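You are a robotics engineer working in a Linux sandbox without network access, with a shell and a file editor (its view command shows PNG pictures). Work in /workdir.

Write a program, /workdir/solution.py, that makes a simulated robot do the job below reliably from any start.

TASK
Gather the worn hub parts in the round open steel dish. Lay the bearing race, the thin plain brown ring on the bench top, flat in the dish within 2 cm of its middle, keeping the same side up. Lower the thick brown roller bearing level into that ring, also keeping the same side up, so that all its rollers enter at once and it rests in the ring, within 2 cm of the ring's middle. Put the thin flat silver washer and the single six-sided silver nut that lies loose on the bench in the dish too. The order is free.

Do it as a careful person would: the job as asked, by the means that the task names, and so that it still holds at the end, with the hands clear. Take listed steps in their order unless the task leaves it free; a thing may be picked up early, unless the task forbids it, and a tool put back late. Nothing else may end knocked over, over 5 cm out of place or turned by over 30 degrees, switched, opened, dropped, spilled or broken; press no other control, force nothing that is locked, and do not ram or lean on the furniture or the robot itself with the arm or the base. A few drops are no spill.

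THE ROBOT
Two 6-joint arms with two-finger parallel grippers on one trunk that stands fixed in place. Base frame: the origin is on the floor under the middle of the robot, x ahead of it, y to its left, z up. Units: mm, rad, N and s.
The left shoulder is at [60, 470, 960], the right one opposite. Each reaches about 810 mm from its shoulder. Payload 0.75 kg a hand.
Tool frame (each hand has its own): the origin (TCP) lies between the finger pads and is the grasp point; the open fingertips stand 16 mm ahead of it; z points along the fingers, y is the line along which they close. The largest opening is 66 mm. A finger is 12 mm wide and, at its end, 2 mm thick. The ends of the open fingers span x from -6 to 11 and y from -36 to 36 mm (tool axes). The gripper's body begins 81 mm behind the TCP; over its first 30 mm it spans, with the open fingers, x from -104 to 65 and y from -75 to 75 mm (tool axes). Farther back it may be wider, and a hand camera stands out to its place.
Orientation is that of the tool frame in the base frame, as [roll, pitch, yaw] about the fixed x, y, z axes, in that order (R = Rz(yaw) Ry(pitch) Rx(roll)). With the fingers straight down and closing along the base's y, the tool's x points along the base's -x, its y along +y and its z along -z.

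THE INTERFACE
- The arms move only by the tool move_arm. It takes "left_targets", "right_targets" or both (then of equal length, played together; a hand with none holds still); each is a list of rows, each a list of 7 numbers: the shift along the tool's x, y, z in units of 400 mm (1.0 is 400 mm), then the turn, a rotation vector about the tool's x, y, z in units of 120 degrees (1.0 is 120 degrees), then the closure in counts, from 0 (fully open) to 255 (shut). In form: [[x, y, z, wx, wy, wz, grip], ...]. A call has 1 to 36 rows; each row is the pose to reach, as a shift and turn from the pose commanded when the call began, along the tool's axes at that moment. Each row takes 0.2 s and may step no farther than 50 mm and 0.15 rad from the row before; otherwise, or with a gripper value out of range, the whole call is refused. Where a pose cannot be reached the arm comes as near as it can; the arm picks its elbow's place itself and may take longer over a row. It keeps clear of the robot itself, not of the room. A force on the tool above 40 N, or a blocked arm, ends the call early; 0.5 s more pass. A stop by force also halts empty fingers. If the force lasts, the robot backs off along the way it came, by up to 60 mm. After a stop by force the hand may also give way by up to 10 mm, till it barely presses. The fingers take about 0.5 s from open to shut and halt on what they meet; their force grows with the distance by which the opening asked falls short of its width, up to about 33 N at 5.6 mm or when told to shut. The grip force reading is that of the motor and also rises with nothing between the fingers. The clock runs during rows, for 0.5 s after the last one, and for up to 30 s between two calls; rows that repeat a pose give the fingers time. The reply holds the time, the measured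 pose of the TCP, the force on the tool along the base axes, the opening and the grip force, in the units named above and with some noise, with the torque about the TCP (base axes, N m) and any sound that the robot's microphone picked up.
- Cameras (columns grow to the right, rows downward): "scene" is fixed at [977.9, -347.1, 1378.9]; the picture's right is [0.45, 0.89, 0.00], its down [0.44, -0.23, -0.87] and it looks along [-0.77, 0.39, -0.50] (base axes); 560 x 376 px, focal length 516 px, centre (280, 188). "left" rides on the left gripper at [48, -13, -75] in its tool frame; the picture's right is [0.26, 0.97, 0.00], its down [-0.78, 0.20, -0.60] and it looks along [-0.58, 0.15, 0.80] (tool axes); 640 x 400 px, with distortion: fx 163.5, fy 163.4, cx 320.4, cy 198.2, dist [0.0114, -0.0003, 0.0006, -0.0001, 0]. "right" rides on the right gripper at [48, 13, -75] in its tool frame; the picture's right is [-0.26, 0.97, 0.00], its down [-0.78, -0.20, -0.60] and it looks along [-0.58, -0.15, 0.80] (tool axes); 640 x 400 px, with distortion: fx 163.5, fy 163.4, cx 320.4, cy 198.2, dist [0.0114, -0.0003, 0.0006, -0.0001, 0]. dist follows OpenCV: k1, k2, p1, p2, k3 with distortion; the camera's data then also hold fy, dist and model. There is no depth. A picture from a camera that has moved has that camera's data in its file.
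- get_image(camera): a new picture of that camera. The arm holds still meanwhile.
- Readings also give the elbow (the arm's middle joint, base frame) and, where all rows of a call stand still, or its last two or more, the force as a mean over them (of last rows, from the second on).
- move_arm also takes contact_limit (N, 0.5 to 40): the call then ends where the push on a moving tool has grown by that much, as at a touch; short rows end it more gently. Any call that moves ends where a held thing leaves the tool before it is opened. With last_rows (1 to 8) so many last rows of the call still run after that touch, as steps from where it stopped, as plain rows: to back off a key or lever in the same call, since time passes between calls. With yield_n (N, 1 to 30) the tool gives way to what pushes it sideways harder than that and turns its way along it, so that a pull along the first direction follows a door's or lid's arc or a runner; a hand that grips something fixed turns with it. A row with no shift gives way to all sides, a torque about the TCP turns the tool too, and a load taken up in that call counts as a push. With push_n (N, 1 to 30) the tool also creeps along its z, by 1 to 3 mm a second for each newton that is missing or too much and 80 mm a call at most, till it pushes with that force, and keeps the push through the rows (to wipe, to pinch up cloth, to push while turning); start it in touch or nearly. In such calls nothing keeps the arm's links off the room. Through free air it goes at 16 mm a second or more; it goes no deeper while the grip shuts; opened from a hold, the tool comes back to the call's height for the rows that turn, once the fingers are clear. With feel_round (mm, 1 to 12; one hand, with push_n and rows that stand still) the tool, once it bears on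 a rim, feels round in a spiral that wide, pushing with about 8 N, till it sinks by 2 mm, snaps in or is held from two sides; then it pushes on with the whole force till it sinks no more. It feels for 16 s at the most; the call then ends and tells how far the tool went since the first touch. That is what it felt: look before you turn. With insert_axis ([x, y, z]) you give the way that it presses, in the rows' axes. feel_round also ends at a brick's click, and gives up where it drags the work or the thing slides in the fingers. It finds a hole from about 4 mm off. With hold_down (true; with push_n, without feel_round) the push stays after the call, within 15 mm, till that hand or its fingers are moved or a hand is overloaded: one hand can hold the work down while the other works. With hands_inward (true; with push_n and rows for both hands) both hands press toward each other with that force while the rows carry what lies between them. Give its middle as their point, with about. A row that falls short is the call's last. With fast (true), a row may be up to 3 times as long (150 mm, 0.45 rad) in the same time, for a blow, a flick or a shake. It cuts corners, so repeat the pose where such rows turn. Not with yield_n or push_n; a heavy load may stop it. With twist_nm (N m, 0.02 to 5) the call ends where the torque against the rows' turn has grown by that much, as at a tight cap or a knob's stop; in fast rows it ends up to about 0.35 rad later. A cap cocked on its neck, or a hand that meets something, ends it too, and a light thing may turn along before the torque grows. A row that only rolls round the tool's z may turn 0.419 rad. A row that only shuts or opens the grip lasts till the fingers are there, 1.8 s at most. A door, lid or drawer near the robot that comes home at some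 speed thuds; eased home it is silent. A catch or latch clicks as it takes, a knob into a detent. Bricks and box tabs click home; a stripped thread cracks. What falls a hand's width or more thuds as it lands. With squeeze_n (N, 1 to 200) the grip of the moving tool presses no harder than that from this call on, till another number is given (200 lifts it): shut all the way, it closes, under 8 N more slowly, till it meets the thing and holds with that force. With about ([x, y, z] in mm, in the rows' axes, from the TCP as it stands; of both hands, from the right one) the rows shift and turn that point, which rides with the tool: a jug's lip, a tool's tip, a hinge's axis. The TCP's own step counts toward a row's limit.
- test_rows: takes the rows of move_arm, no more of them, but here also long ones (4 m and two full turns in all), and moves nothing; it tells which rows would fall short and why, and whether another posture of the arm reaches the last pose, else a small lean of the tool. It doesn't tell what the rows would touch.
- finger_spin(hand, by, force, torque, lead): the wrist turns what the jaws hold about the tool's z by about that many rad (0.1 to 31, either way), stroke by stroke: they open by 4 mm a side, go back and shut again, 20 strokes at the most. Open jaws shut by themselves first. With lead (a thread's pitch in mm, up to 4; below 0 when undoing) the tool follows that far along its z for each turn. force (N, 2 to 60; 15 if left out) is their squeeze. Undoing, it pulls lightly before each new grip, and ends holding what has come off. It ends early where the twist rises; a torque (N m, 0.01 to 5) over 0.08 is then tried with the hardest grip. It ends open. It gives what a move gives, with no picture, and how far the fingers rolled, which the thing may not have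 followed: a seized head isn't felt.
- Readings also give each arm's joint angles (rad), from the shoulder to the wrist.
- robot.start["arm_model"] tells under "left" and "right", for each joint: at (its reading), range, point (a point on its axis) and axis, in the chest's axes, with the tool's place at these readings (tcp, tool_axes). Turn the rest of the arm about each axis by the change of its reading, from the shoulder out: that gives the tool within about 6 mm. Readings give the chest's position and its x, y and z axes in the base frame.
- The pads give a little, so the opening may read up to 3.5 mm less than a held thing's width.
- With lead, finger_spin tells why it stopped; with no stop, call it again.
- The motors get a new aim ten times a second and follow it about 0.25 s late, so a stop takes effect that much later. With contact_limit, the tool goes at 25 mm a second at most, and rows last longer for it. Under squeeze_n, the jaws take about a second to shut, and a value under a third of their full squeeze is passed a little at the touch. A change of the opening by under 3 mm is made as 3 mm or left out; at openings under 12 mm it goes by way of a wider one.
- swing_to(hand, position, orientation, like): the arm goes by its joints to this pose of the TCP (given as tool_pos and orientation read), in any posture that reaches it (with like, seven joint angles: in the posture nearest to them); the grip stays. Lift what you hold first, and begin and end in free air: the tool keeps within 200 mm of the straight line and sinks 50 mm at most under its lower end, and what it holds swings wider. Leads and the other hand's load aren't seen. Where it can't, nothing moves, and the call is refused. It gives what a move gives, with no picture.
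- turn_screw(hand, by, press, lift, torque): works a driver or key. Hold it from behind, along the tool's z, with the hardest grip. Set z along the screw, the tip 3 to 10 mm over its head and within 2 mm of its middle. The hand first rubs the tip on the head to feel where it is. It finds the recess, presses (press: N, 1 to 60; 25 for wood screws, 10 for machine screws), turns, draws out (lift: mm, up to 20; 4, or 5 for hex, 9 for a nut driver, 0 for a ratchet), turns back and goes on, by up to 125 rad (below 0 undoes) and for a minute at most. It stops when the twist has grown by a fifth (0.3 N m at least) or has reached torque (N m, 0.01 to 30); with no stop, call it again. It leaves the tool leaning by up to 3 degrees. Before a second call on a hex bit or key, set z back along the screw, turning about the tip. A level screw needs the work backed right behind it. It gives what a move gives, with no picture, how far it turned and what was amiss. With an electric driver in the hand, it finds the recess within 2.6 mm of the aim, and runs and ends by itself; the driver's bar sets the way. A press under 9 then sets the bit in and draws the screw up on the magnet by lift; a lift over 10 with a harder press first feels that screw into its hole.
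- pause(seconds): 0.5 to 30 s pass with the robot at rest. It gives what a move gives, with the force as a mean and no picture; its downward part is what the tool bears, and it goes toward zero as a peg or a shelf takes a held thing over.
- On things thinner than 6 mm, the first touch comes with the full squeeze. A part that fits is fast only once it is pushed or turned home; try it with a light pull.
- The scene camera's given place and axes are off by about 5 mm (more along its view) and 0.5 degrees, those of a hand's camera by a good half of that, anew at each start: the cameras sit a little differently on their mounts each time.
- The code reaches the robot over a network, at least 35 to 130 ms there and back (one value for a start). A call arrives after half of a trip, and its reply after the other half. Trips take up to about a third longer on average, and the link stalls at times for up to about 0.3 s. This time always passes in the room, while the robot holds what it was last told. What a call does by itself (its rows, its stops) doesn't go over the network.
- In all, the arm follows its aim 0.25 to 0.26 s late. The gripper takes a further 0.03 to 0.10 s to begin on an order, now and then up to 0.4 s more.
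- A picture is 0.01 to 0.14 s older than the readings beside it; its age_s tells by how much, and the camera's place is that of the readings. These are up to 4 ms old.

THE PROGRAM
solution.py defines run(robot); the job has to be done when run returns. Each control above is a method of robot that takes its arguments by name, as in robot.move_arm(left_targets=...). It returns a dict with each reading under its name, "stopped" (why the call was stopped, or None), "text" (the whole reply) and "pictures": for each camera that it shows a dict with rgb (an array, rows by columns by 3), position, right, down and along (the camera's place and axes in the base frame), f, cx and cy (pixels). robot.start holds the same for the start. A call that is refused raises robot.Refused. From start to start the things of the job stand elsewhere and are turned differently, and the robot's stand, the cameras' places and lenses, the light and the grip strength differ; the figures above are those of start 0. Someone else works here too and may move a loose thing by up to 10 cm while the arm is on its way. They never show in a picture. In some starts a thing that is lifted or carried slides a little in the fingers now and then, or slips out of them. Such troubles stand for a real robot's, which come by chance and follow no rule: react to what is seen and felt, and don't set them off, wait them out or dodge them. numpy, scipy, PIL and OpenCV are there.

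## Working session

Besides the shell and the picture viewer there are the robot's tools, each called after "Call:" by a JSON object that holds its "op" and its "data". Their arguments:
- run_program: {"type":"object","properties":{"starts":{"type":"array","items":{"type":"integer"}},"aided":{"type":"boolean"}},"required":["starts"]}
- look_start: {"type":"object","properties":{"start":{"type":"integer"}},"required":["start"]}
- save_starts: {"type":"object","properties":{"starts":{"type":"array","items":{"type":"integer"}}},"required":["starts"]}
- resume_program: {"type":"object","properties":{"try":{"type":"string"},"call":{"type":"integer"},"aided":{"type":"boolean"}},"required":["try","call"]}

Start 0 reads:
time_s: 0.0
left_tool_pos: [275.2, 91.1, 1127.6]
left_orientation: [3.131, -0.007, 3.14]
left_wrist_force: [0.8, -0.3, 0.6]
left_wrist_torque: [0.05, 0.02, 0.0]
left_gripper_width: 66.0
left_grip_force: 0.0
left_joint angles: [1.054, 0.346, 0.0, 0.867, 0.002, 1.943, 1.051]
left_elbow: [138.3, 333.1, 1222.2]
right_tool_pos: [263.5, -120.7, 1128.0]
right_orientation: [-3.133, -0.005, -3.142]
right_wrist_force: [0.6, 0.7, -0.2]
right_wrist_torque: [0.0, 0.0, 0.0]
right_gripper_width: 66.0
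right_grip_force: 0.0
right_joint angles: [1.044, 0.204, 0.0, 1.077, 0.002, 1.873, 1.042]
right_elbow: [120.0, -367.2, 1242.0]
chest position: [0.1, 0.1, 960.0]
chest axes: [[1.0, 0.0, 0.0], [0.0, 1.0, 0.0], [0.0, 0.0, 1.0]]
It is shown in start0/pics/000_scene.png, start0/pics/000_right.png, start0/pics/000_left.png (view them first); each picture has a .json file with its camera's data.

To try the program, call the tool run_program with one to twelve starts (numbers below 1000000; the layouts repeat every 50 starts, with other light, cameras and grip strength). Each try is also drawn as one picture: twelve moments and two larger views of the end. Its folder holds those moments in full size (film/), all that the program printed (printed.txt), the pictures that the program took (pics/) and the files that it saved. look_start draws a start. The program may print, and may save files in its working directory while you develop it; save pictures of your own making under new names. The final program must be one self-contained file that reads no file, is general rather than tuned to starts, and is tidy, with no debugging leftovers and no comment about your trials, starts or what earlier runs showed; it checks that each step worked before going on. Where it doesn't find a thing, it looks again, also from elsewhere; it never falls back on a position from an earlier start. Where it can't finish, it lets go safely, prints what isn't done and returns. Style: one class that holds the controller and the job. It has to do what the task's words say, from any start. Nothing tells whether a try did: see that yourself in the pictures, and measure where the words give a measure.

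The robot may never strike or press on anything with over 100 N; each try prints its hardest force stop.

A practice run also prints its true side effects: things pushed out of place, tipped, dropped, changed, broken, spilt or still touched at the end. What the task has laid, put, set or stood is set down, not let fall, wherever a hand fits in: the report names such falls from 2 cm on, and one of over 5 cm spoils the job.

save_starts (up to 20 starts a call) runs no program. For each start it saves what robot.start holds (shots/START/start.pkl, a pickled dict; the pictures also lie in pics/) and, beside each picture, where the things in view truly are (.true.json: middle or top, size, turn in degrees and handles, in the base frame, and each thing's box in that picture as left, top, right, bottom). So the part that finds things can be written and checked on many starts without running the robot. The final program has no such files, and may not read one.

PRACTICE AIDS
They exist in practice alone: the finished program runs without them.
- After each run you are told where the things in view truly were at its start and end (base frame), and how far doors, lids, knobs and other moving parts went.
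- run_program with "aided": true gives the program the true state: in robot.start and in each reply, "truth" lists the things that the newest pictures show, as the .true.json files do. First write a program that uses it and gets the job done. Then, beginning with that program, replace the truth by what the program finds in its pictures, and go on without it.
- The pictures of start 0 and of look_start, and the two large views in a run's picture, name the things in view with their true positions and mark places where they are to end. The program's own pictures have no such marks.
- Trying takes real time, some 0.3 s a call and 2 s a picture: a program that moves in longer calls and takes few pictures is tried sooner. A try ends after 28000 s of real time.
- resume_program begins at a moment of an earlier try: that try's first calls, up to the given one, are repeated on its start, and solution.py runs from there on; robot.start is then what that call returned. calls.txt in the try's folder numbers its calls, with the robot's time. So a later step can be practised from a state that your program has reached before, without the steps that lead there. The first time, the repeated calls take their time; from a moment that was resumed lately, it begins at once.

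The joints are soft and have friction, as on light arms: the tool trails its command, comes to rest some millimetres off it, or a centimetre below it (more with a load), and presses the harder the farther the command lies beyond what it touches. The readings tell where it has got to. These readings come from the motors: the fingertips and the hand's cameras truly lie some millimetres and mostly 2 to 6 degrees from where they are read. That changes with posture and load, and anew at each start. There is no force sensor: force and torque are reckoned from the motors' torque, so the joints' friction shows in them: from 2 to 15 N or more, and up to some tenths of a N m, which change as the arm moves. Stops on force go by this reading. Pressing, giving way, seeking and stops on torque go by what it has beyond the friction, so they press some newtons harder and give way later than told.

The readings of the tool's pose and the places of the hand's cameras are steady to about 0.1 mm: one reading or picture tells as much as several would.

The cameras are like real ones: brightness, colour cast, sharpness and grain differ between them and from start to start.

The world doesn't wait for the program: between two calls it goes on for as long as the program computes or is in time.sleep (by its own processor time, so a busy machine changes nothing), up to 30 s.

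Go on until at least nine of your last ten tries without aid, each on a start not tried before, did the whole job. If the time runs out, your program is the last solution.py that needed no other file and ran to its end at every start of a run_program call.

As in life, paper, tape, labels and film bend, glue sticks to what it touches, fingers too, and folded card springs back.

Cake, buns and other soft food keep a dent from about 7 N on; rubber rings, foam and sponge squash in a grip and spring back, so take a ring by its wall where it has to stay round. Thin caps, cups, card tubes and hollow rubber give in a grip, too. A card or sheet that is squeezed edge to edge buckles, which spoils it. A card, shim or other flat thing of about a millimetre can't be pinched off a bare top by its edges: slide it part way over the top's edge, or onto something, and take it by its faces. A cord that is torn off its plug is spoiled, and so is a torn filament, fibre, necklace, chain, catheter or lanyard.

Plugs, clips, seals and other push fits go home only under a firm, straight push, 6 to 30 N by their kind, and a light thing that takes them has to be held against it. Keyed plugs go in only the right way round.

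```bash
cd /workdir; ls -laR . | head -50; cat start0/pics/*.json; nproc; free -g; python3 -V; pip list 2>/dev/null
```

```text
.:
total 16
drwxr-xr-x  4 agent agent 4096 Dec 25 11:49 .
drwxr-xr-x 22 root  root  4096 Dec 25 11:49 ..
drwxr-xr-x  2 agent agent 4096 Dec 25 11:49 pics
drwxr-xr-x  3 agent agent 4096 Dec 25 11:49 start0

./pics:
total 8
drwxr-xr-x 2 agent agent 4096 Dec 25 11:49 .
drwxr-xr-x 4 agent agent 4096 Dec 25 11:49 ..

./start0:
total 12
drwxr-xr-x 3 agent agent 4096 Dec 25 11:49 .
drwxr-xr-x 4 agent agent 4096 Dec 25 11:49 ..
drwxr-xr-x 2 agent agent 4096 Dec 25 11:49 pics

./start0/pics:
total 1092
drwxr-xr-x 2 agent agent   4096 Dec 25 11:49 .
drwxr-xr-x 3 agent agent   4096 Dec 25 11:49 ..
-rw-r--r-- 1 agent agent    273 Jan  1  1970 000_left.json
-rw-r--r-- 1 agent agent 418086 Jan  1  1970 000_left.png
-rw-r--r-- 1 agent agent    276 Jan  1  1970 000_right.json
-rw-r--r-- 1 agent agent 348837 Jan  1  1970 000_right.png
-rw-r--r-- 1 agent agent    195 Jan  1  1970 000_scene.json
-rw-r--r-- 1 agent agent 321264 Jan  1  1970 000_scene.png
{"position": [228.1, 77.6, 1202.5], "right": [-0.2543, 0.967, 0.0127], "down": [0.7805, 0.1974, 0.5932], "along": [0.5711, 0.1608, -0.8049], "f": 163.5, "cx": 320.4, "cy": 198.2, "fy": 163.4, "dist": [0.0114, -0.0003, 0.0006, -0.0001, 0], "model": "radial", "age_s": 0.043}{"position": [216.3, -107.1, 1202.9], "right": [0.2548, 0.967, -0.0101], "down": [0.7794, -0.1992, 0.594], "along": [0.5724, -0.1592, -0.8044], "f": 163.5, "cx": 320.4, "cy": 198.2, "fy": 163.4, "dist": [0.0114, -0.0003, 0.0006, -0.0001, 0], "model": "radial", "age_s": 0.033}{"position": [977.9, -347.1, 1378.9], "right": [0.4538, 0.8911, 0.0], "down": [0.443, -0.2256, -0.8677], "along": [-0.7732, 0.3938, -0.4971], "f": 516.5, "cx": 280.0, "cy": 188.0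, "age_s": 0.049}2
               total        used        free      shared  buff/cache   available
Mem:               3           0           3           0           0           3
Swap:              0           0           0
Python 3.13.15
```

View /workdir/start0/pics/000_scene.png

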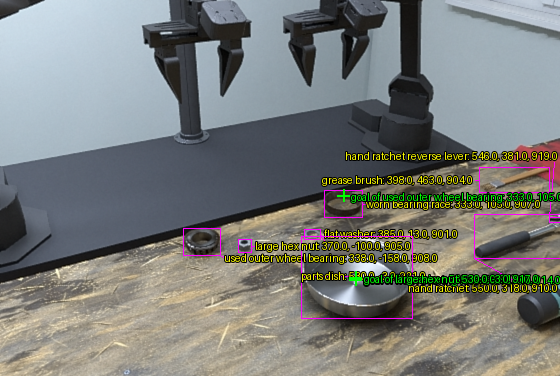

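View /workdir/start0/pics/000_right.png

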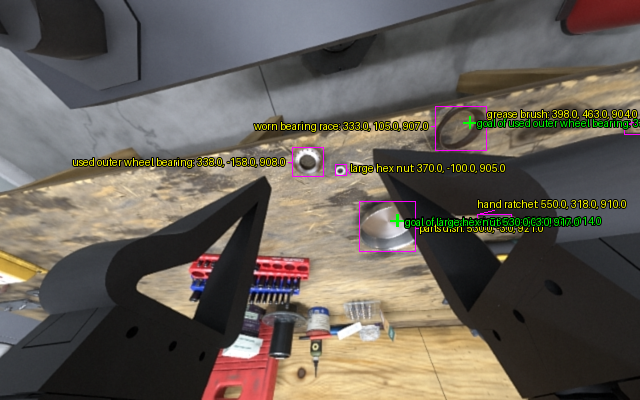

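View /workdir/start0/pics/000_left.png

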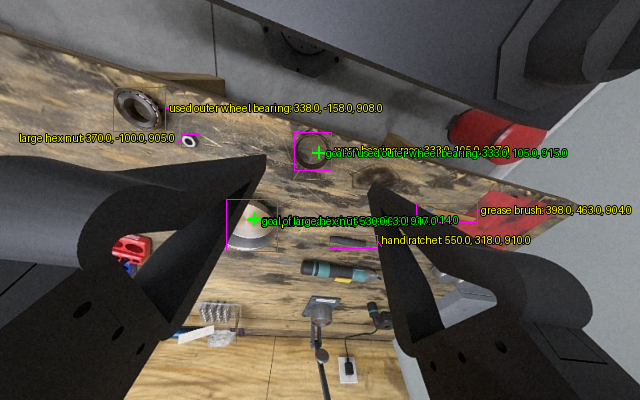

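Call:
{"op": "save_starts", "data": {"starts": [0,1,2,3,4,5,6,7,8,9,10,11,12,13,14,15,16,17,18,19]}}

```text
shots/0: start.pkl, pics/000_scene.true.json, pics/000_right.true.json, pics/000_left.true.json
shots/1: start.pkl, pics/000_scene.true.json, pics/000_right.true.json, pics/000_left.true.json
shots/2: start.pkl, pics/000_scene.true.json, pics/000_right.true.json, pics/000_left.true.json
shots/3: start.pkl, pics/000_scene.true.json, pics/000_right.true.json, pics/000_left.true.json
shots/4: start.pkl, pics/000_scene.true.json, pics/000_right.true.json, pics/000_left.true.json
shots/5: start.pkl, pics/000_scene.true.json, pics/000_right.true.json, pics/000_left.true.json
shots/6: start.pkl, pics/000_scene.true.json, pics/000_right.true.json, pics/000_left.true.json
shots/7: start.pkl, pics/000_scene.true.json, pics/000_right.true.json, pics/000_left.true.json
shots/8: start.pkl, pics/000_scene.true.json, pics/000_right.true.json, pics/000_left.true.json
shots/9: start.pkl, pics/000_scene.true.json, pics/000_right.true.json, pics/000_left.true.json
shots/10: start.pkl, pics/000_scene.true.json, pics/000_right.true.json, pics/000_left.true.json
shots/11: start.pkl, pics/000_scene.true.json, pics/000_right.true.json, pics/000_left.true.json
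shots/12: start.pkl, pics/000_scene.true.json, pics/000_right.true.json, pics/000_left.true.json
shots/13: start.pkl, pics/000_scene.true.json, pics/000_right.true.json, pics/000_left.true.json
shots/14: start.pkl, pics/000_scene.true.json, pics/000_right.true.json, pics/000_left.true.json
shots/15: start.pkl, pics/000_scene.true.json, pics/000_right.true.json, pics/000_left.true.json
shots/16: start.pkl, pics/000_scene.true.json, pics/000_right.true.json, pics/000_left.true.json
shots/17: start.pkl, pics/000_scene.true.json, pics/000_right.true.json, pics/000_left.true.json
shots/18: start.pkl, pics/000_scene.true.json, pics/000_right.true.json, pics/000_left.true.json
shots/19: start.pkl, pics/000_scene.true.json, pics/000_right.true.json, pics/000_left.true.json
```

```bash
cd /workdir; ls -R shots | head -30; python3 -c "
import numpy, scipy, cv2, PIL; print(numpy.__version__, scipy.__version__, cv2.__version__, PIL.__version__)
"; python3 -c "import matplotlib"; python3 -c "import sklearn"; python3 -c "import torch"; which gcc g++ cc
```

```text
shots:
0
1
10
11
12
13
14
15
16
17
18
19
2
3
4
5
6
7
8
9

shots/0:
pics
start.pkl

shots/0/pics:
000_left.json
000_left.png
000_left.true.json
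2.3.5 1.16.1 4.12.0 12.3.0Traceback (most recent call last):
  File "<string>", line 1, in <module>
    import matplotlib
ModuleNotFoundError: No module named 'matplotlib'
Traceback (most recent call last):
  File "<string>", line 1, in <module>
    import sklearn
ModuleNotFoundError: No module named 'sklearn'
Traceback (most recent call last):
  File "<string>", line 1, in <module>
    import torch
ModuleNotFoundError: No module named 'torch'
which: no gcc in (/usr/local/sbin:/usr/local/bin:/usr/sbin:/usr/bin:/sbin:/bin)
which: no g++ in (/usr/local/sbin:/usr/local/bin:/usr/sbin:/usr/bin:/sbin:/bin)
which: no cc in (/usr/local/sbin:/usr/local/bin:/usr/sbin:/usr/bin:/sbin:/bin)
```

```bash
cd /workdir; cat shots/0/pics/000_scene.true.json; echo; python3 -c "
import pickle
d=pickle.load(open('shots/0/start.pkl','rb'))
for k,v in d.items():
    if k=='pictures':
        for c,p in v.items(): print(c,{a:(b if a!='rgb' else b.shape) for a,b in p.items()})
    else: print(k,v)
"
```

```text
{"time_s": 0.0, "things": [{"name": "worn bearing race", "centre": [333.0, 105.0, 907.0], "size": [66.0, 64.0, 14.0], "yaw": -114.0, "tilt": 0, "foot_top_z": [900.0, 914.0], "box": [324, 190, 362, 217]}, {"name": "dish", "top": [530.0, -3.0, 914.0], "size": [94.0, 94.0], "yaw": 25.0}, {"name": "used outer wheel bearing", "centre": [338.0, -158.0, 908.0], "size": [57.0, 56.0, 17.0], "yaw": -13.0, "tilt": 0, "foot_top_z": [900.0, 917.0], "box": [183, 228, 220, 255]}, {"name": "flat washer", "centre": [385.0, 13.0, 901.0], "size": [26.0, 26.0, 2.0], "yaw": 57.0, "tilt": 0, "foot_top_z": [900.0, 902.0], "box": [304, 229, 320, 239]}, {"name": "parts dish", "centre": [530.0, -3.0, 921.0], "size": [150.0, 146.0, 42.0], "yaw": 25.0, "tilt": 0, "foot_top_z": [900.0, 942.0], "box": [301, 236, 412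, 318]}, {"name": "large hex nut", "centre": [370.0, -100.0, 905.0], "size": [22.0, 19.0, 11.0], "yaw": -90.0, "tilt": 0, "foot_top_z": [900.0, 911.0], "box": [238, 239, 251, 252]}, {"name": "hand ratchet", "centre": [550.0, 318.0, 910.0], "size": [216.0, 32.0, 20.0], "yaw": -90.0, "tilt": 0, "foot_top_z": [900.0, 920.0], "box": [474, 214, 560, 258]}, {"name": "hand ratchet reverse lever", "centre": [546.0, 381.0, 919.0], "handles": [[544.0, 378.0, 919.0]], "moves": "turns", "axis": [0.0, 0.0, 1.0], "pivot": [550.0, 388.0, 916.0], "now": -30.0, "shut_open": [-30.0, 30.0], "box": [549, 217, 560, 222]}, {"name": "grease brush", "centre": [398.0, 463.0, 904.0], "size": [174.0, 19.0, 7.0], "yaw": -89.0, "tilt": 1, "foot_top_z": [899.0, 909.0], "box": [479, 167, 549, 192]}]}
stopped None
text time_s: 0.0
left_tool_pos: [275.2, 91.1, 1127.6]
left_orientation: [3.131, -0.007, 3.14]
left_wrist_force: [0.8, -0.3, 0.6]
left_wrist_torque: [0.05, 0.02, 0.0]
left_gripper_width: 66.0
left_grip_force: 0.0
left_joint angles: [1.054, 0.346, 0.0, 0.867, 0.002, 1.943, 1.051]
left_elbow: [138.3, 333.1, 1222.2]
right_tool_pos: [263.5, -120.7, 1128.0]
right_orientation: [-3.133, -0.005, -3.142]
right_wrist_force: [0.6, 0.7, -0.2]
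right_wrist_torque: [0.0, 0.0, 0.0]
right_gripper_width: 66.0
right_grip_force: 0.0
right_joint angles: [1.044, 0.204, 0.0, 1.077, 0.002, 1.873, 1.042]
right_elbow: [120.0, -367.2, 1242.0]
chest position: [0.1, 0.1, 960.0]
chest axes: [[1.0, 0.0, 0.0], [0.0, 1.0, 0.0], [0.0, 0.0, 1.0]]
time_s 0.0
left_tool_pos [275.2, 91.1, 1127.6]
left_orientation [3.131, -0.007, 3.14]
left_wrist_force [0.8, -0.3, 0.6]
left_wrist_torque [0.05, 0.02, 0.0]
left_gripper_width 66.0
left_grip_force 0.0
left_joint angles [1.054, 0.346, 0.0, 0.867, 0.002, 1.943, 1.051]
left_elbow [138.3, 333.1, 1222.2]
right_tool_pos [263.5, -120.7, 1128.0]
right_orientation [-3.133, -0.005, -3.142]
right_wrist_force [0.6, 0.7, -0.2]
right_wrist_torque [0.0, 0.0, 0.0]
right_gripper_width 66.0
right_grip_force 0.0
right_joint angles [1.044, 0.204, 0.0, 1.077, 0.002, 1.873, 1.042]
right_elbow [120.0, -367.2, 1242.0]
chest position [0.1, 0.1, 960.0]
chest axes [[1.0, 0.0, 0.0], [0.0, 1.0, 0.0], [0.0, 0.0, 1.0]]
scene {'position': array([ 977.9, -347.1, 1378.9]), 'right': array([0.4538, 0.8911, 0.    ]), 'down': array([ 0.443 , -0.2256, -0.8677]), 'along': array([-0.7732,  0.3938, -0.4971]), 'f': 516.5, 'cx': 280.0, 'cy': 188.0, 'age_s': 0.049, 'rgb': (376, 560, 3)}
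right {'position': array([ 216.3, -107.1, 1202.9]), 'right': array([ 0.2548,  0.967 , -0.0101]), 'down': array([ 0.7794, -0.1992,  0.594 ]), 'along': array([ 0.5724, -0.1592, -0.8044]), 'f': 163.5, 'cx': 320.4, 'cy': 198.2, 'fy': 163.4, 'dist': array([ 0.0114, -0.0003,  0.0006, -0.0001,  0.    ]), 'model': 'radial', 'age_s': 0.033, 'rgb': (400, 640, 3)}
left {'position': array([ 228.1,   77.6, 1202.5]), 'right': array([-0.2543,  0.967 ,  0.0127]), 'down': array([0.7805, 0.1974, 0.5932]), 'along': array([ 0.5711,  0.1608, -0.8049]), 'f': 163.5, 'cx': 320.4, 'cy': 198.2, 'fy': 163.4, 'dist': array([ 0.0114, -0.0003,  0.0006, -0.0001,  0.    ]), 'model': 'radial', 'age_s': 0.043, 'rgb': (400, 640, 3)}
arm_model {'left': {'at': [1.05348, 0.34505, 0.0, 0.86691, 0.00209, 1.94325, 1.05104], 'range': [[-3.05433, 3.05433], [-1.81514, 1.22173], [0.0, 0.0], [0.03491, 3.10669], [-3.05433, 3.05433], [-1.8326, 2.19911], [-3.05433, 3.05433]], 'point': [[60.0, 470.0, -48.1], [60.0, 470.0, 0.0], [60.0, 470.0, 0.0], [137.9, 333.1, 262.2], [230.5, 170.4, 332.4], [276.8, 89.0, 367.5], [276.0, 90.1, 262.8]], 'axis': [[0.0, 0.0, -1.0], [0.8691, 0.4946, 0.0], [0.0, 0.0, 0.0], [0.8691, 0.4946, 0.0], [-0.4631, 0.8138, -0.3512], [0.8695, 0.494, -0.0019], [0.0084, -0.0109, 0.9999]], 'slides': [False, False, False, False, False, False, False], 'tcp': [275.2, 91.2, 167.8], 'tool_axes': [[-1.0, 0.0023, 0.0076], [0.0024, 0.9999, 0.0108], [-0.0076, 0.0109, -0.9999]]}, 'right': {'at': [1.04283, 0.20385, 0.0, 1.07669, 0.00105, 1.87256, 1.04214], 'range': [[-3.05433, 3.05433], [-1.81514, 1.22173], [0.0, 0.0], [0.03491, 3.10669], [-3.05433, 3.05433], [-1.8326, 2.19911], [-3.05433, 3.05433]], 'point': [[60.0, -470.0, -48.0], [60.0, -470.0, 0.0], [60.0, -470.0, 0.0], [120.0, -367.2, 281.7], [216.5, -201.6, 339.0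], [264.8, -118.9, 367.6], [264.1, -119.8, 262.9]], 'axis': [[0.0, 0.0, 1.0], [-0.8638, 0.5038, 0.0], [0.0, 0.0, 0.0], [-0.8638, 0.5038, 0.0], [0.4827, 0.8277, 0.2862], [-0.864, 0.5035, 0.0011], [-0.0067, -0.0093, -0.9999]], 'slides': [False, False, False, False, False, False, False], 'tcp': [263.5, -120.7, 167.9], 'tool_axes': [[-1.0, -0.0002, 0.0059], [-0.0003, 1.0, -0.0093], [-0.0059, -0.0093, -0.9999]]}}
```

Call:
{"op": "save_starts", "data": {"starts": [20,21,22,23,24,25,26,27,28,29]}}

```text
shots/20: start.pkl, pics/000_scene.true.json, pics/000_right.true.json, pics/000_left.true.json
shots/21: start.pkl, pics/000_scene.true.json, pics/000_right.true.json, pics/000_left.true.json
shots/22: start.pkl, pics/000_scene.true.json, pics/000_right.true.json, pics/000_left.true.json
shots/23: start.pkl, pics/000_scene.true.json, pics/000_right.true.json, pics/000_left.true.json
shots/24: start.pkl, pics/000_scene.true.json, pics/000_right.true.json, pics/000_left.true.json
shots/25: start.pkl, pics/000_scene.true.json, pics/000_right.true.json, pics/000_left.true.json
shots/26: start.pkl, pics/000_scene.true.json, pics/000_right.true.json, pics/000_left.true.json
shots/27: start.pkl, pics/000_scene.true.json, pics/000_right.true.json, pics/000_left.true.json
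shots/28: start.pkl, pics/000_scene.true.json, pics/000_right.true.json, pics/000_left.true.json
shots/29: start.pkl, pics/000_scene.true.json, pics/000_right.true.json, pics/000_left.true.json
```

```bash
cd /workdir; mkdir -p tools view; cat > tools/tab.py <<'E'
import json,glob,pickle
for s in range(30):
    th={}
    for c in ['scene','left','right']:
        for t in json.load(open(f'shots/{s}/pics/000_{c}.true.json'))['things']:
            th.setdefault(t['name'],t)
    d=pickle.load(open(f'shots/{s}/start.pkl','rb'))
    print(s,d['left_tool_pos'],d['right_tool_pos'],d['chest position'],d['pictures']['scene']['position'],d['pictures']['scene']['f'],d['pictures']['left']['f'])
    for n,t in th.items():
        if 'centre' in t and 'size' in t: print('    ',n,t['centre'],t['size'],t['yaw'],t['foot_top_z'])
        elif 'top' in t: print('    ',n,t)
E
python3 tools/tab.py | head -150
python3 - <<'E'
import pickle,numpy as np,cv2
for k in range(3):
    ims=[]
    for s in range(k*9,k*9+9):
        d=pickle.load(open(f'/workdir/shots/{s}/start.pkl','rb'))
        im=d['pictures']['scene']['rgb'][:,:,::-1].copy()
        cv2.putText(im,str(s),(5,20),0,0.7,(0,0,255),2)
        ims.append(im)
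    cv2.imwrite(f'/workdir/view/scenes{k}.png',np.vstack([np.hstack(ims[i*3:i*3+3]) for i in range(3)]))
E
```

```text
0 [275.2, 91.1, 1127.6] [263.5, -120.7, 1128.0] [0.1, 0.1, 960.0] [ 977.9 -347.1 1378.9] 516.5 163.5
     worn bearing race [333.0, 105.0, 907.0] [66.0, 64.0, 14.0] -114.0 [900.0, 914.0]
     dish {'name': 'dish', 'top': [530.0, -3.0, 914.0], 'size': [94.0, 94.0], 'yaw': 25.0}
     used outer wheel bearing [338.0, -158.0, 908.0] [57.0, 56.0, 17.0] -13.0 [900.0, 917.0]
     flat washer [385.0, 13.0, 901.0] [26.0, 26.0, 2.0] 57.0 [900.0, 902.0]
     parts dish [530.0, -3.0, 921.0] [150.0, 146.0, 42.0] 25.0 [900.0, 942.0]
     large hex nut [370.0, -100.0, 905.0] [22.0, 19.0, 11.0] -90.0 [900.0, 911.0]
     hand ratchet [550.0, 318.0, 910.0] [216.0, 32.0, 20.0] -90.0 [900.0, 920.0]
     grease brush [398.0, 463.0, 904.0] [174.0, 19.0, 7.0] -89.0 [899.0, 909.0]
1 [283.5, 61.7, 1126.8] [294.0, -198.3, 1129.0] [-0.1, 0.4, 959.9] [1048.3   60.8 1261.4] 516.5 163.5
     worn bearing race [498.0, 2.0, 907.0] [66.0, 64.0, 14.0] 44.0 [900.0, 914.0]
     dish {'name': 'dish', 'top': [519.0, -144.0, 914.0], 'size': [94.0, 94.0], 'yaw': -175.0}
     used outer wheel bearing [471.0, -275.0, 908.0] [57.0, 56.0, 17.0] -37.0 [900.0, 917.0]
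     flat washer [384.0, -27.0, 901.0] [26.0, 26.0, 2.0] -93.0 [900.0, 902.0]
     parts dish [519.0, -144.0, 921.0] [150.0, 146.0, 42.0] -175.0 [900.0, 942.0]
     large hex nut [370.0, -200.0, 905.0] [22.0, 19.0, 11.0] -90.0 [900.0, 911.0]
     hand ratchet [550.0, 218.0, 910.0] [216.0, 32.0, 20.0] -90.0 [900.0, 920.0]
     grease brush [398.0, 363.0, 904.0] [174.0, 19.0, 7.0] -89.0 [899.0, 909.0]
     battery pack [680.0, 99.0, 921.0] [40.0, 40.0, 74.0] 97.0 [901.0, 941.0]
2 [397.0, 470.3, 1124.0] [356.9, -365.5, 1129.2] [-0.2, -0.1, 960.0] [ 889.1  674.3 1363.4] 516.5 163.5
     worn bearing race [306.0, -47.0, 907.0] [66.0, 64.0, 14.0] -133.0 [900.0, 914.0]
     dish {'name': 'dish', 'top': [470.0, -67.0, 914.0], 'size': [94.0, 94.0], 'yaw': -98.0}
     used outer wheel bearing [368.0, -375.0, 908.0] [57.0, 56.0, 17.0] 6.0 [900.0, 917.0]
     flat washer [272.0, -154.0, 901.0] [26.0, 26.0, 2.0] 35.0 [900.0, 902.0]
     parts dish [470.0, -67.0, 921.0] [150.0, 146.0, 42.0] -98.0 [900.0, 942.0]
     large hex nut [320.0, -200.0, 905.0] [22.0, 19.0, 11.0] -90.0 [900.0, 911.0]
     grease brush [349.0, 363.0, 904.0] [174.0, 19.0, 7.0] -89.0 [899.0, 909.0]
     hub dust cap [560.0, 530.0, 920.0] [82.0, 82.0, 40.0] -90.0 [900.0, 939.0]
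     short socket [591.0, -496.0, 918.0] [26.0, 26.0, 29.0] -103.0 [904.0, 933.0]
     hand ratchet [500.0, 218.0, 910.0] [216.0, 32.0, 20.0] -90.0 [900.0, 920.0]
3 [284.4, 59.6, 1127.6] [279.4, -218.7, 1162.9] [-0.0, -0.0, 960.0] [1002.2  -89.8 1372.7] 516.5 163.5
     worn bearing race [414.0, 53.0, 907.0] [66.0, 64.0, 14.0] 3.0 [900.0, 914.0]
     dish {'name': 'dish', 'top': [478.0, -98.0, 914.0], 'size': [94.0, 94.0], 'yaw': 17.0}
     used outer wheel bearing [378.0, -250.0, 908.0] [57.0, 56.0, 17.0] 122.0 [900.0, 917.0]
     flat washer [279.0, -129.0, 901.0] [26.0, 26.0, 2.0] 150.0 [900.0, 902.0]
     parts dish [478.0, -98.0, 921.0] [150.0, 146.0, 42.0] 17.0 [900.0, 942.0]
     large hex nut [320.0, -150.0, 905.0] [22.0, 19.0, 11.0] -90.0 [900.0, 911.0]
     hand ratchet [500.0, 268.0, 910.0] [216.0, 32.0, 20.0] -90.0 [900.0, 920.0]
     battery pack [630.0, 149.0, 921.0] [40.0, 40.0, 74.0] 97.0 [901.0, 941.0]
     grease brush [348.0, 413.0, 904.0] [174.0, 19.0, 7.0] -89.0 [899.0, 909.0]
4 [266.6, 115.0, 1128.3] [267.3, -112.3, 1128.1] [0.1, -0.1, 960.0] [ 553.   702.5 1195.1] 516.5 163.5
     worn bearing race [500.0, 160.0, 907.0] [66.0, 64.0, 14.0] -90.0 [900.0, 914.0]
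     dish {'name': 'dish', 'top': [583.0, 12.0, 914.0], 'size': [94.0, 94.0], 'yaw': 116.0}
     used outer wheel bearing [532.0, -249.0, 908.0] [57.0, 56.0, 17.0] -83.0 [900.0, 917.0]
     flat washer [386.0, 111.0, 901.0] [26.0, 26.0, 2.0] -29.0 [900.0, 902.0]
     parts dish [583.0, 12.0, 921.0] [150.0, 146.0, 42.0] 116.0 [900.0, 942.0]
     large hex nut [420.0, -50.0, 905.0] [22.0, 19.0, 11.0] -90.0 [900.0, 911.0]
5 [285.2, 56.7, 1127.2] [305.4, -180.1, 1128.3] [-0.1, -0.1, 960.0] [-246.2 -495.2 1348.8] 516.5 163.5
     worn bearing race [468.0, 108.0, 907.0] [66.0, 64.0, 14.0] -123.0 [900.0, 914.0]
     dish {'name': 'dish', 'top': [457.0, -48.0, 914.0], 'size': [94.0, 94.0], 'yaw': 83.0}
     used outer wheel bearing [355.0, -248.0, 908.0] [57.0, 56.0, 17.0] 155.0 [900.0, 917.0]
     flat washer [316.0, 82.0, 901.0] [26.0, 26.0, 2.0] 87.0 [900.0, 902.0]
     parts dish [457.0, -48.0, 921.0] [150.0, 146.0, 42.0] 83.0 [900.0, 942.0]
     large hex nut [320.0, -100.0, 905.0] [22.0, 19.0, 11.0] -90.0 [900.0, 911.0]
     hand ratchet [500.0, 318.0, 910.0] [216.0, 32.0, 20.0] -90.0 [900.0, 920.0]
     short socket [591.0, -396.0, 918.0] [26.0, 26.0, 29.0] -103.0 [904.0, 933.0]
     deep socket [658.0, -321.0, 935.0] [17.0, 17.0, 62.0] 95.0 [904.0, 966.0]
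     battery pack [630.0, 199.0, 921.0] [40.0, 40.0, 74.0] 97.0 [901.0, 941.0]
6 [397.1, 469.7, 1124.1] [313.6, -277.1, 1129.0] [-0.1, -0.1, 959.9] [-479.1 -326.9 1441. ] 516.5 163.5
     worn bearing race [436.0, 7.0, 907.0] [66.0, 64.0, 14.0] 79.0 [900.0, 914.0]
     dish {'name': 'dish', 'top': [488.0, -136.0, 914.0], 'size': [94.0, 94.0], 'yaw': -162.0}
     used outer wheel bearing [461.0, -410.0, 908.0] [57.0, 56.0, 17.0] -106.0 [900.0, 917.0]
     flat washer [320.0, -74.0, 901.0] [26.0, 26.0, 2.0] -48.0 [900.0, 902.0]
     parts dish [488.0, -136.0, 921.0] [150.0, 146.0, 42.0] -162.0 [900.0, 942.0]
     large hex nut [370.0, -200.0, 905.0] [22.0, 19.0, 11.0] -90.0 [900.0, 911.0]
     grease brush [398.0, 363.0, 904.0] [174.0, 19.0, 7.0] -89.0 [899.0, 909.0]
     hub dust cap [610.0, 530.0, 920.0] [82.0, 82.0, 40.0] -90.0 [900.0, 939.0]
     hand ratchet [550.0, 218.0, 910.0] [216.0, 32.0, 20.0] -90.0 [900.0, 920.0]
     cordless ratchet [680.0, 239.0, 921.0] [42.0, 42.0, 258.0] 100.0 [900.0, 942.0]
     short socket [641.0, -496.0, 918.0] [26.0, 26.0, 29.0] -103.0 [904.0, 933.0]
7 [396.9, 470.3, 1125.2] [310.1, -281.5, 1129.7] [0.1, -0.0, 960.0] [1065.4 -333.9 1264.3] 487.1 163.5
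     worn bearing race [359.0, 43.0, 907.0] [66.0, 64.0, 14.0] 1.0 [900.0, 914.0]
     dish {'name': 'dish', 'top': [460.0, -80.0, 914.0], 'size': [94.0, 94.0], 'yaw': -90.0}
     used outer wheel bearing [331.0, -320.0, 908.0] [57.0, 56.0, 17.0] 83.0 [900.0, 917.0]
     flat washer [287.0, -108.0, 901.0] [26.0, 26.0, 2.0] 148.0 [900.0, 902.0]
     parts dish [460.0, -80.0, 921.0] [150.0, 146.0, 42.0] -90.0 [900.0, 942.0]
     large hex nut [320.0, -150.0, 905.0] [22.0, 19.0, 11.0] -90.0 [900.0, 911.0]
     grease brush [348.0, 413.0, 904.0] [174.0, 19.0, 7.0] -89.0 [899.0, 909.0]
     hub dust cap [560.0, 580.0, 920.0] [82.0, 82.0, 40.0] -90.0 [900.0, 939.0]
     hand ratchet [500.0, 268.0, 910.0] [216.0, 32.0, 20.0] -90.0 [900.0, 920.0]
     cordless ratchet [630.0, 289.0, 921.0] [42.0, 42.0, 258.0] 100.0 [900.0, 942.0]
8 [318.4, 272.5, 1129.4] [283.9, -62.5, 1127.1] [0.1, -0.0, 960.2] [ 890.2  387.9 1365.4] 516.5 163.5
     worn bearing race [336.0, 223.0, 907.0] [66.0, 64.0, 14.0] -2.0 [900.0, 914.0]
     dish {'name': 'dish', 'top': [460.0, 120.0, 914.0], 'size': [94.0, 94.0], 'yaw': -90.0}
     used outer wheel bearing [434.0, -30.0, 908.0] [57.0, 56.0, 17.0] -54.0 [900.0, 917.0]
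     flat washer [271.0, 134.0, 901.0] [26.0, 26.0, 2.0] 102.0 [900.0, 902.0]
     parts dish [460.0, 120.0, 921.0] [150.0, 146.0, 42.0] -90.0 [900.0, 942.0]
     large hex nut [320.0, 50.0, 905.0] [22.0, 19.0, 11.0] -90.0 [900.0, 911.0]
     hand ratchet [500.0, 468.0, 910.0] [216.0, 32.0, 20.0] -90.0 [900.0, 920.0]
     battery pack [630.0, 349.0, 921.0] [40.0, 40.0, 74.0] 97.0 [901.0, 941.0]
     grease brush [348.0, 613.0, 904.0] [174.0, 19.0, 7.0] -89.0 [899.0, 909.0]
     short socket [591.0, -246.0, 918.0] [26.0, 26.0, 29.0] -103.0 [904.0, 933.0]
     cordless ratchet [630.0, 489.0, 921.0] [42.0, 42.0, 258.0] 100.0 [900.0, 942.0]
     deep socket [658.0, -171.0, 935.0] [17.0, 17.0, 62.0] 95.0 [904.0, 966.0]
9 [396.9, 470.4, 1126.4] [379.9, -372.3, 1129.2] [-0.2, 0.0, 960.0] [-540.9 -283.9 1335. ] 516.5 163.5
     worn bearing race [472.0, -30.0, 907.0] [66.0, 64.0, 14.0] -123.0 [900.0, 914.0]
     dish {'name': 'dish', 'top': [426.0, -183.0, 914.0], 'size': [94.0, 94.0], 'yaw': 177.0}
     used outer wheel bearing [444.0, -315.0, 908.0] [57.0, 56.0, 17.0] -64.0 [900.0, 917.0]
     flat washer [268.0, -96.0, 901.0] [26.0, 26.0, 2.0] -47.0 [900.0, 902.0]
     parts dish [426.0, -183.0, 921.0] [150.0, 146.0, 42.0] 177.0 [900.0, 942.0]
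     large hex nut [320.0, -200.0, 905.0] [22.0, 19.0, 11.0] -90.0 [900.0, 911.0]
     grease brush [349.0, 363.0, 904.0] [174.0, 19.0, 7.0] -89.0 [899.0, 909.0]
     hub dust cap [560.0, 530.0, 920.0] [82.0, 82.0, 40.0] -90.0 [900.0, 939.0]
     short socket [591.0, -496.0, 918.0] [26.0, 26.0, 29.0] -103.0 [904.0, 933.0]
10 [277.7, 84.8, 1127.7] [282.9, -212.8, 1129.4] [0.0, 0.0, 960.0] [ 861.2  379.  1295.4] 516.5 163.5
     worn bearing race [450.0, 60.0, 907.0] [66.0, 64.0, 14.0] -90.0 [900.0, 914.0]
     dish {'name': 'dish', 'top': [503.0, -70.0, 914.0], 'size': [94.0, 94.0], 'yaw': 90.0}
     used outer wheel bearing [457.0, -217.0, 908.0] [57.0, 56.0, 17.0] 118.0 [900.0, 917.0]
     flat washer [332.0, -26.0, 901.0] [26.0, 26.0, 2.0] -38.0 [900.0, 902.0]
     parts dish [503.0, -70.0, 921.0] [150.0, 146.0, 42.0] 90.0 [900.0, 942.0]
     large hex nut [370.0, -150.0, 905.0] [22.0, 19.0, 11.0] -90.0 [900.0, 911.0]
     hand ratchet [550.0, 268.0, 910.0] [216.0, 32.0, 20.0] -90.0 [900.0, 920.0]
     grease brush [398.0, 413.0, 904.0] [174.0, 19.0, 7.0] -89.0 [899.0, 909.0]
11 [280.9, 73.9, 1127.6] [307.9, -175.0, 1128.7] [-0.0, -0.1, 960.1] [ 349.7  656.3 1324.3] 516.5 163.5
     worn bearing race [312.0, 107.0, 907.0] [66.0, 64.0, 14.0] -37.0 [900.0, 914.0]
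     dish {'name': 'dish', 'top': [479.0, 66.0, 914.0], 'size': [94.0, 94.0], 'yaw': -80.0}
     used outer wheel bearing [392.0, -286.0, 908.0] [57.0, 56.0, 17.0] -149.0 [900.0, 917.0]
     flat washer [356.0, -11.0, 901.0] [26.0, 26.0, 2.0] 46.0 [900.0, 902.0]
     parts dish [479.0, 66.0, 921.0] [150.0, 146.0, 42.0] -80.0 [900.0, 942.0]
     large hex nut [320.0, -100.0, 905.0] [22.0, 19.0, 11.0] -90.0 [900.0, 911.0]
     hand ratchet [500.0, 318.0, 910.0] [216.0, 32.0, 20.0] -90.0 [900.0, 920.0]
     short socket [591.0, -396.0, 918.0] [26.0, 26.0, 29.0] -103.0 [904.0, 933.0]
     battery pack [630.0, 199.0, 921.0] [40.0, 40.0, 74.0] 97.0 [901.0, 941.0]
     deep socket [669.0, -280.0, 935.0] [17.0, 17.0, 62.0] 45.0 [904.0, 966.0]
12 [396.9, 469.5, 1125.2] [381.8, -373.8, 1129.6] [-0.0, -0.1, 960.1] [ 999.1 -551.3 1361.3] 516.5 163.5
     worn bearing race [342.0, 2.0, 907.0] [66.0, 64.0, 14.0] -123.0 [900.0, 914.0]
     dish {'name': 'dish', 'top': [506.0, -90.0, 914.0], 'size': [94.0, 94.0], 'yaw': 14.0}
     used outer wheel bearing [421.0, -364.0, 908.0] [57.0, 56.0, 17.0] 60.0 [900.0, 917.0]
     flat washer [340.0, -82.0, 901.0] [26.0, 26.0, 2.0] -84.0 [900.0, 902.0]
     parts dish [506.0, -90.0, 921.0] [150.0, 146.0, 42.0] 14.0 [900.0, 942.0]
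     large hex nut [370.0, -150.0, 905.0] [22.0, 19.0, 11.0] -90.0 [900.0, 911.0]
     grease brush [399.0, 413.0, 904.0] [174.0, 19.0, 7.0] -89.0 [899.0, 909.0]
     hub dust cap [610.0, 580.0, 920.0] [82.0, 82.0, 40.0] -90.0 [900.0, 939.0]
     hand ratchet [550.0, 268.0, 910.0] [216.0, 32.0, 20.0] -90.0 [900.0, 920.0]
     short socket [641.0, -446.0, 918.0] [26.0, 26.0, 29.0] -103.0 [904.0, 933.0]
13 [396.8, 469.7, 1124.7] [353.7, -351.8, 1129.6] [0.0, 0.1, 960.1] [-269.7 -585.8 1201.5] 516.5 163.5
     worn bearing race [462.0, 5.0, 907.0] [66.0, 64.0, 14.0] 7.0 [900.0, 914.0]
     dish {'name': 'dish', 'top': [467.0, -142.0, 914.0], 'size': [94.0, 94.0], 'yaw': 95.0}
     used outer wheel bearing [300.0, -275.0, 908.0] [57.0, 56.0, 17.0] -48.0 [900.0, 917.0]
     flat washer [308.0, -25.0, 901.0] [26.0, 26.0, 2.0] 70.0 [900.0, 902.0]
     parts dish [467.0, -142.0, 921.0] [150.0, 146.0, 42.0] 95.0 [900.0, 942.0]
     large hex nut [320.0, -200.0, 905.0] [22.0, 19.0, 11.0] -90.0 [900.0, 911.0]
     grease brush [349.0, 363.0, 904.0] [174.0, 19.0, 7.0] -89.0 [899.0, 909.0]
     hub dust cap [560.0, 530.0, 920.0] [82.0, 82.0, 40.0] -90.0 [900.0, 939.0]
     hand ratchet [500.0, 218.0, 910.0] [216.0, 32.0, 20.0] -90.0 [900.0, 920.0]
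     short socket [591.0, -496.0, 918.0] [26.0, 26.0, 29.0] -103.0 [904.0, 933.0]
14 [278.9, 625.7, 1120.1] [302.2, -184.5, 1128.7] [-0.2, 0.1, 960.2] [1006.7  683.5 1431. ] 466.9 163.5
     worn bearing race [505.0, 104.0, 907.0] [66.0, 64.0, 14.0] 103.0 [900.0, 914.0]
     dish {'name': 'dish', 'top': [494.0, -47.0, 914.0], 'size': [94.0, 94.0], 'yaw': 174.0}
     used outer wheel bearing [417.0, -185.0, 908.0] [57.0, 56.0, 17.0] 5.0 [900.0, 917.0]Traceback (most recent call last):
  File "/workdir/tools/tab.py", line 11, in <module>
    elif 'top' in t: print('    ',n,t)
                     ~~~~~^^^^^^^^^^^^
BrokenPipeError: [Errno 32] Broken pipe
```

View /workdir/view/scenes0.png

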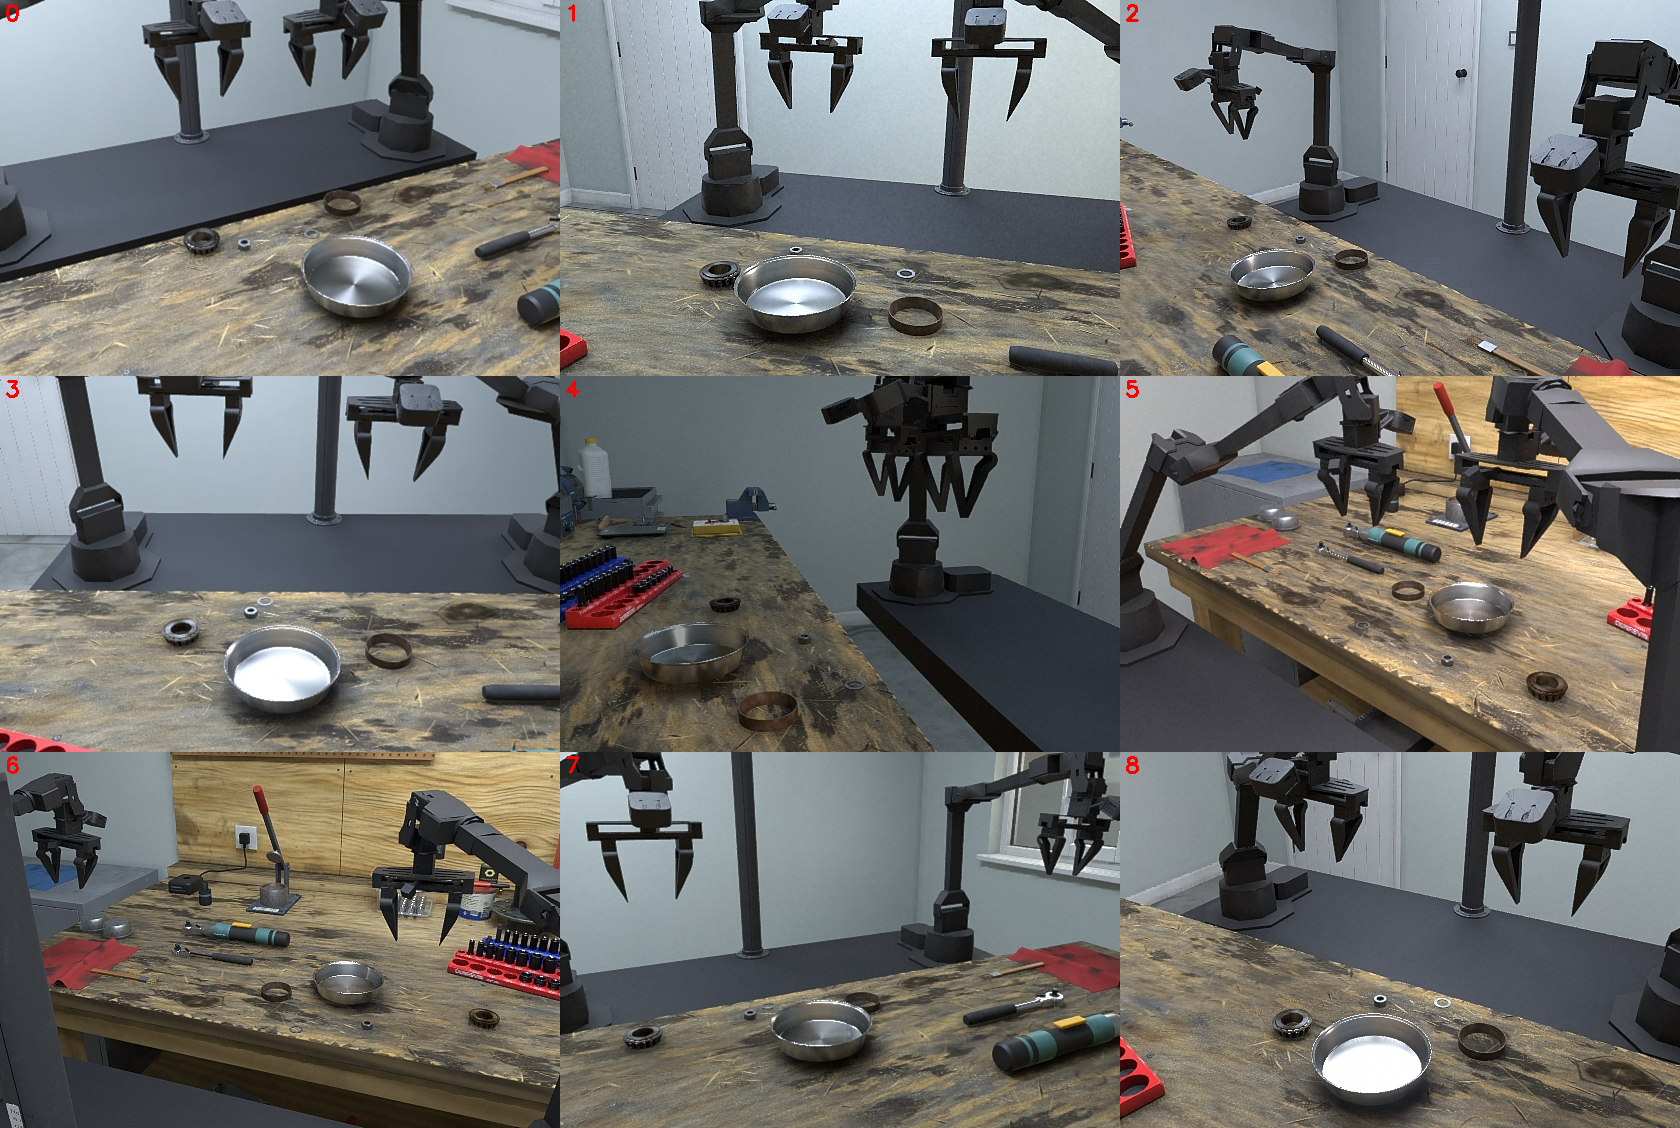

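```bash
cd /workdir; cat > tools/tab2.py <<'E'
import json,glob,pickle,numpy as np,cv2
N=['worn bearing race','used outer wheel bearing','flat washer','large hex nut','parts dish']
for s in range(30):
    th={}
    for c in ['scene','left','right']:
        for t in json.load(open(f'shots/{s}/pics/000_{c}.true.json'))['things']:
            th.setdefault(t['name'],t)
    d=pickle.load(open(f'shots/{s}/start.pkl','rb'))
    print(s,[ [int(v) for v in th[n]['centre'][:2]] if n in th else None for n in N], np.round(d['left_tool_pos']).astype(int),np.round(d['right_tool_pos']).astype(int), np.round(d['pictures']['scene']['position']).astype(int))
rows=[]
for n in N:
    row=[]
    for s in [0,1,3,5,8,10,11,14]:
        d=pickle.load(open(f'shots/{s}/start.pkl','rb'))
        t=[t for t in json.load(open(f'shots/{s}/pics/000_scene.true.json'))['things'] if t['name']==n]
        if not t: row.append(np.zeros((200,200,3),np.uint8));continue
        b=t[0]['box'];cx,cy=(b[0]+b[2])/2,(b[1]+b[3])/2;w=max(b[2]-b[0],b[3]-b[1])*1.3+6
        M=np.array([[w/200,0,cx-w/2],[0,w/200,cy-w/2]])
        row.append(cv2.warpAffine(d['pictures']['scene']['rgb'][:,:,::-1],M,(200,200),flags=cv2.INTER_CUBIC|cv2.WARP_INVERSE_MAP))
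    rows.append(np.hstack(row))
cv2.imwrite('view/zoom.png',np.vstack(rows))
E
python3 tools/tab2.py
```

```text
0 [[333, 105], [338, -158], [385, 13], [370, -100], [530, -3]] [ 275   91 1128] [ 264 -121 1128] [ 978 -347 1379]
1 [[498, 2], [471, -275], [384, -27], [370, -200], [519, -144]] [ 284   62 1127] [ 294 -198 1129] [1048   61 1261]
2 [[306, -47], [368, -375], [272, -154], [320, -200], [470, -67]] [ 397  470 1124] [ 357 -366 1129] [ 889  674 1363]
3 [[414, 53], [378, -250], [279, -129], [320, -150], [478, -98]] [ 284   60 1128] [ 279 -219 1163] [1002  -90 1373]
4 [[500, 160], [532, -249], [386, 111], [420, -50], [583, 12]] [ 267  115 1128] [ 267 -112 1128] [ 553  702 1195]
5 [[468, 108], [355, -248], [316, 82], [320, -100], [457, -48]] [ 285   57 1127] [ 305 -180 1128] [-246 -495 1349]
6 [[436, 7], [461, -410], [320, -74], [370, -200], [488, -136]] [ 397  470 1124] [ 314 -277 1129] [-479 -327 1441]
7 [[359, 43], [331, -320], [287, -108], [320, -150], [460, -80]] [ 397  470 1125] [ 310 -282 1130] [1065 -334 1264]
8 [[336, 223], [434, -30], [271, 134], [320, 50], [460, 120]] [ 318  272 1129] [ 284  -62 1127] [ 890  388 1365]
9 [[472, -30], [444, -315], [268, -96], [320, -200], [426, -183]] [ 397  470 1126] [ 380 -372 1129] [-541 -284 1335]
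10 [[450, 60], [457, -217], [332, -26], [370, -150], [503, -70]] [ 278   85 1128] [ 283 -213 1129] [ 861  379 1295]
11 [[312, 107], [392, -286], [356, -11], [320, -100], [479, 66]] [ 281   74 1128] [ 308 -175 1129] [ 350  656 1324]
12 [[342, 2], [421, -364], [340, -82], [370, -150], [506, -90]] [ 397  470 1125] [ 382 -374 1130] [ 999 -551 1361]
13 [[462, 5], [300, -275], [308, -25], [320, -200], [467, -142]] [ 397  470 1125] [ 354 -352 1130] [-270 -586 1202]
14 [[505, 104], [417, -185], [317, -61], [370, -100], [494, -47]] [ 279  626 1120] [ 302 -184 1129] [1007  684 1431]
15 [[368, 6], [437, -310], [262, -14], [320, -200], [473, -134]] [ 287   48 1126] [ 319 -338 1130] [ 703  518 1208]
16 [[484, 259], [461, -169], [400, 174], [420, 50], [524, 51]] [ 228  680 1146] [ 283  -64 1127] [ 932 -464 1340]
17 [[479, 102], [463, -250], [312, 70], [370, -100], [517, -39]] [ 282   69 1128] [ 266 -115 1128] [ 594  595 1364]
18 [[474, 5], [296, -304], [296, -35], [320, -200], [484, -182]] [ 397  471 1126] [ 312 -280 1130] [1024 -440 1312]
19 [[521, 55], [469, -324], [354, 27], [370, -150], [481, -83]] [ 397  470 1123] [ 308 -175 1129] [ 852 -646 1363]
20 [[476, 4], [316, -354], [269, -192], [320, -200], [473, -161]] [ 397  470 1124] [ 331 -318 1129] [ 976 -548 1220]
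21 [[366, 40], [495, -208], [308, -55], [370, -150], [527, -70]] [ 277   87 1128] [ 295 -197 1129] [1044   44 1290]
22 [[374, 6], [351, -296], [315, -150], [370, -200], [524, -135]] [ 300  470 1165] [ 306 -286 1169] [ 894  660 1415]
23 [[387, 56], [438, -260], [295, 26], [320, -150], [460, -80]] [ 281   73 1128] [ 309 -173 1128] [ 622  579 1186]
24 [[336, 118], [473, -174], [355, 188], [370, 0], [489, 64]] [ 312  169 1128] [ 273 -100 1128] [1033 -220 1267]
25 [[473, 149], [517, -272], [379, 146], [420, -50], [560, 20]] [ 277   88 1129] [ 264 -120 1128] [ 908 -599 1261]
26 [[385, 7], [426, -260], [308, -90], [320, -200], [444, -131]] [ 396  470 1126] [ 289 -303 1130] [-435 -274 1417]
27 [[355, 104], [285, -244], [281, -39], [320, -100], [436, -40]] [ 277   85 1128] [ 299 -190 1128] [-282 -469 1330]
28 [[456, 185], [395, -154], [260, 246], [320, 50], [469, 28]] [ 298  193 1128] [ 281  -75 1128] [ 925 -374 1190]
29 [[445, 9], [379, -291], [309, -41], [320, -200], [445, -143]] [ 397  470 1124] [ 299 -293 1130] [ 874  688 1346]
```

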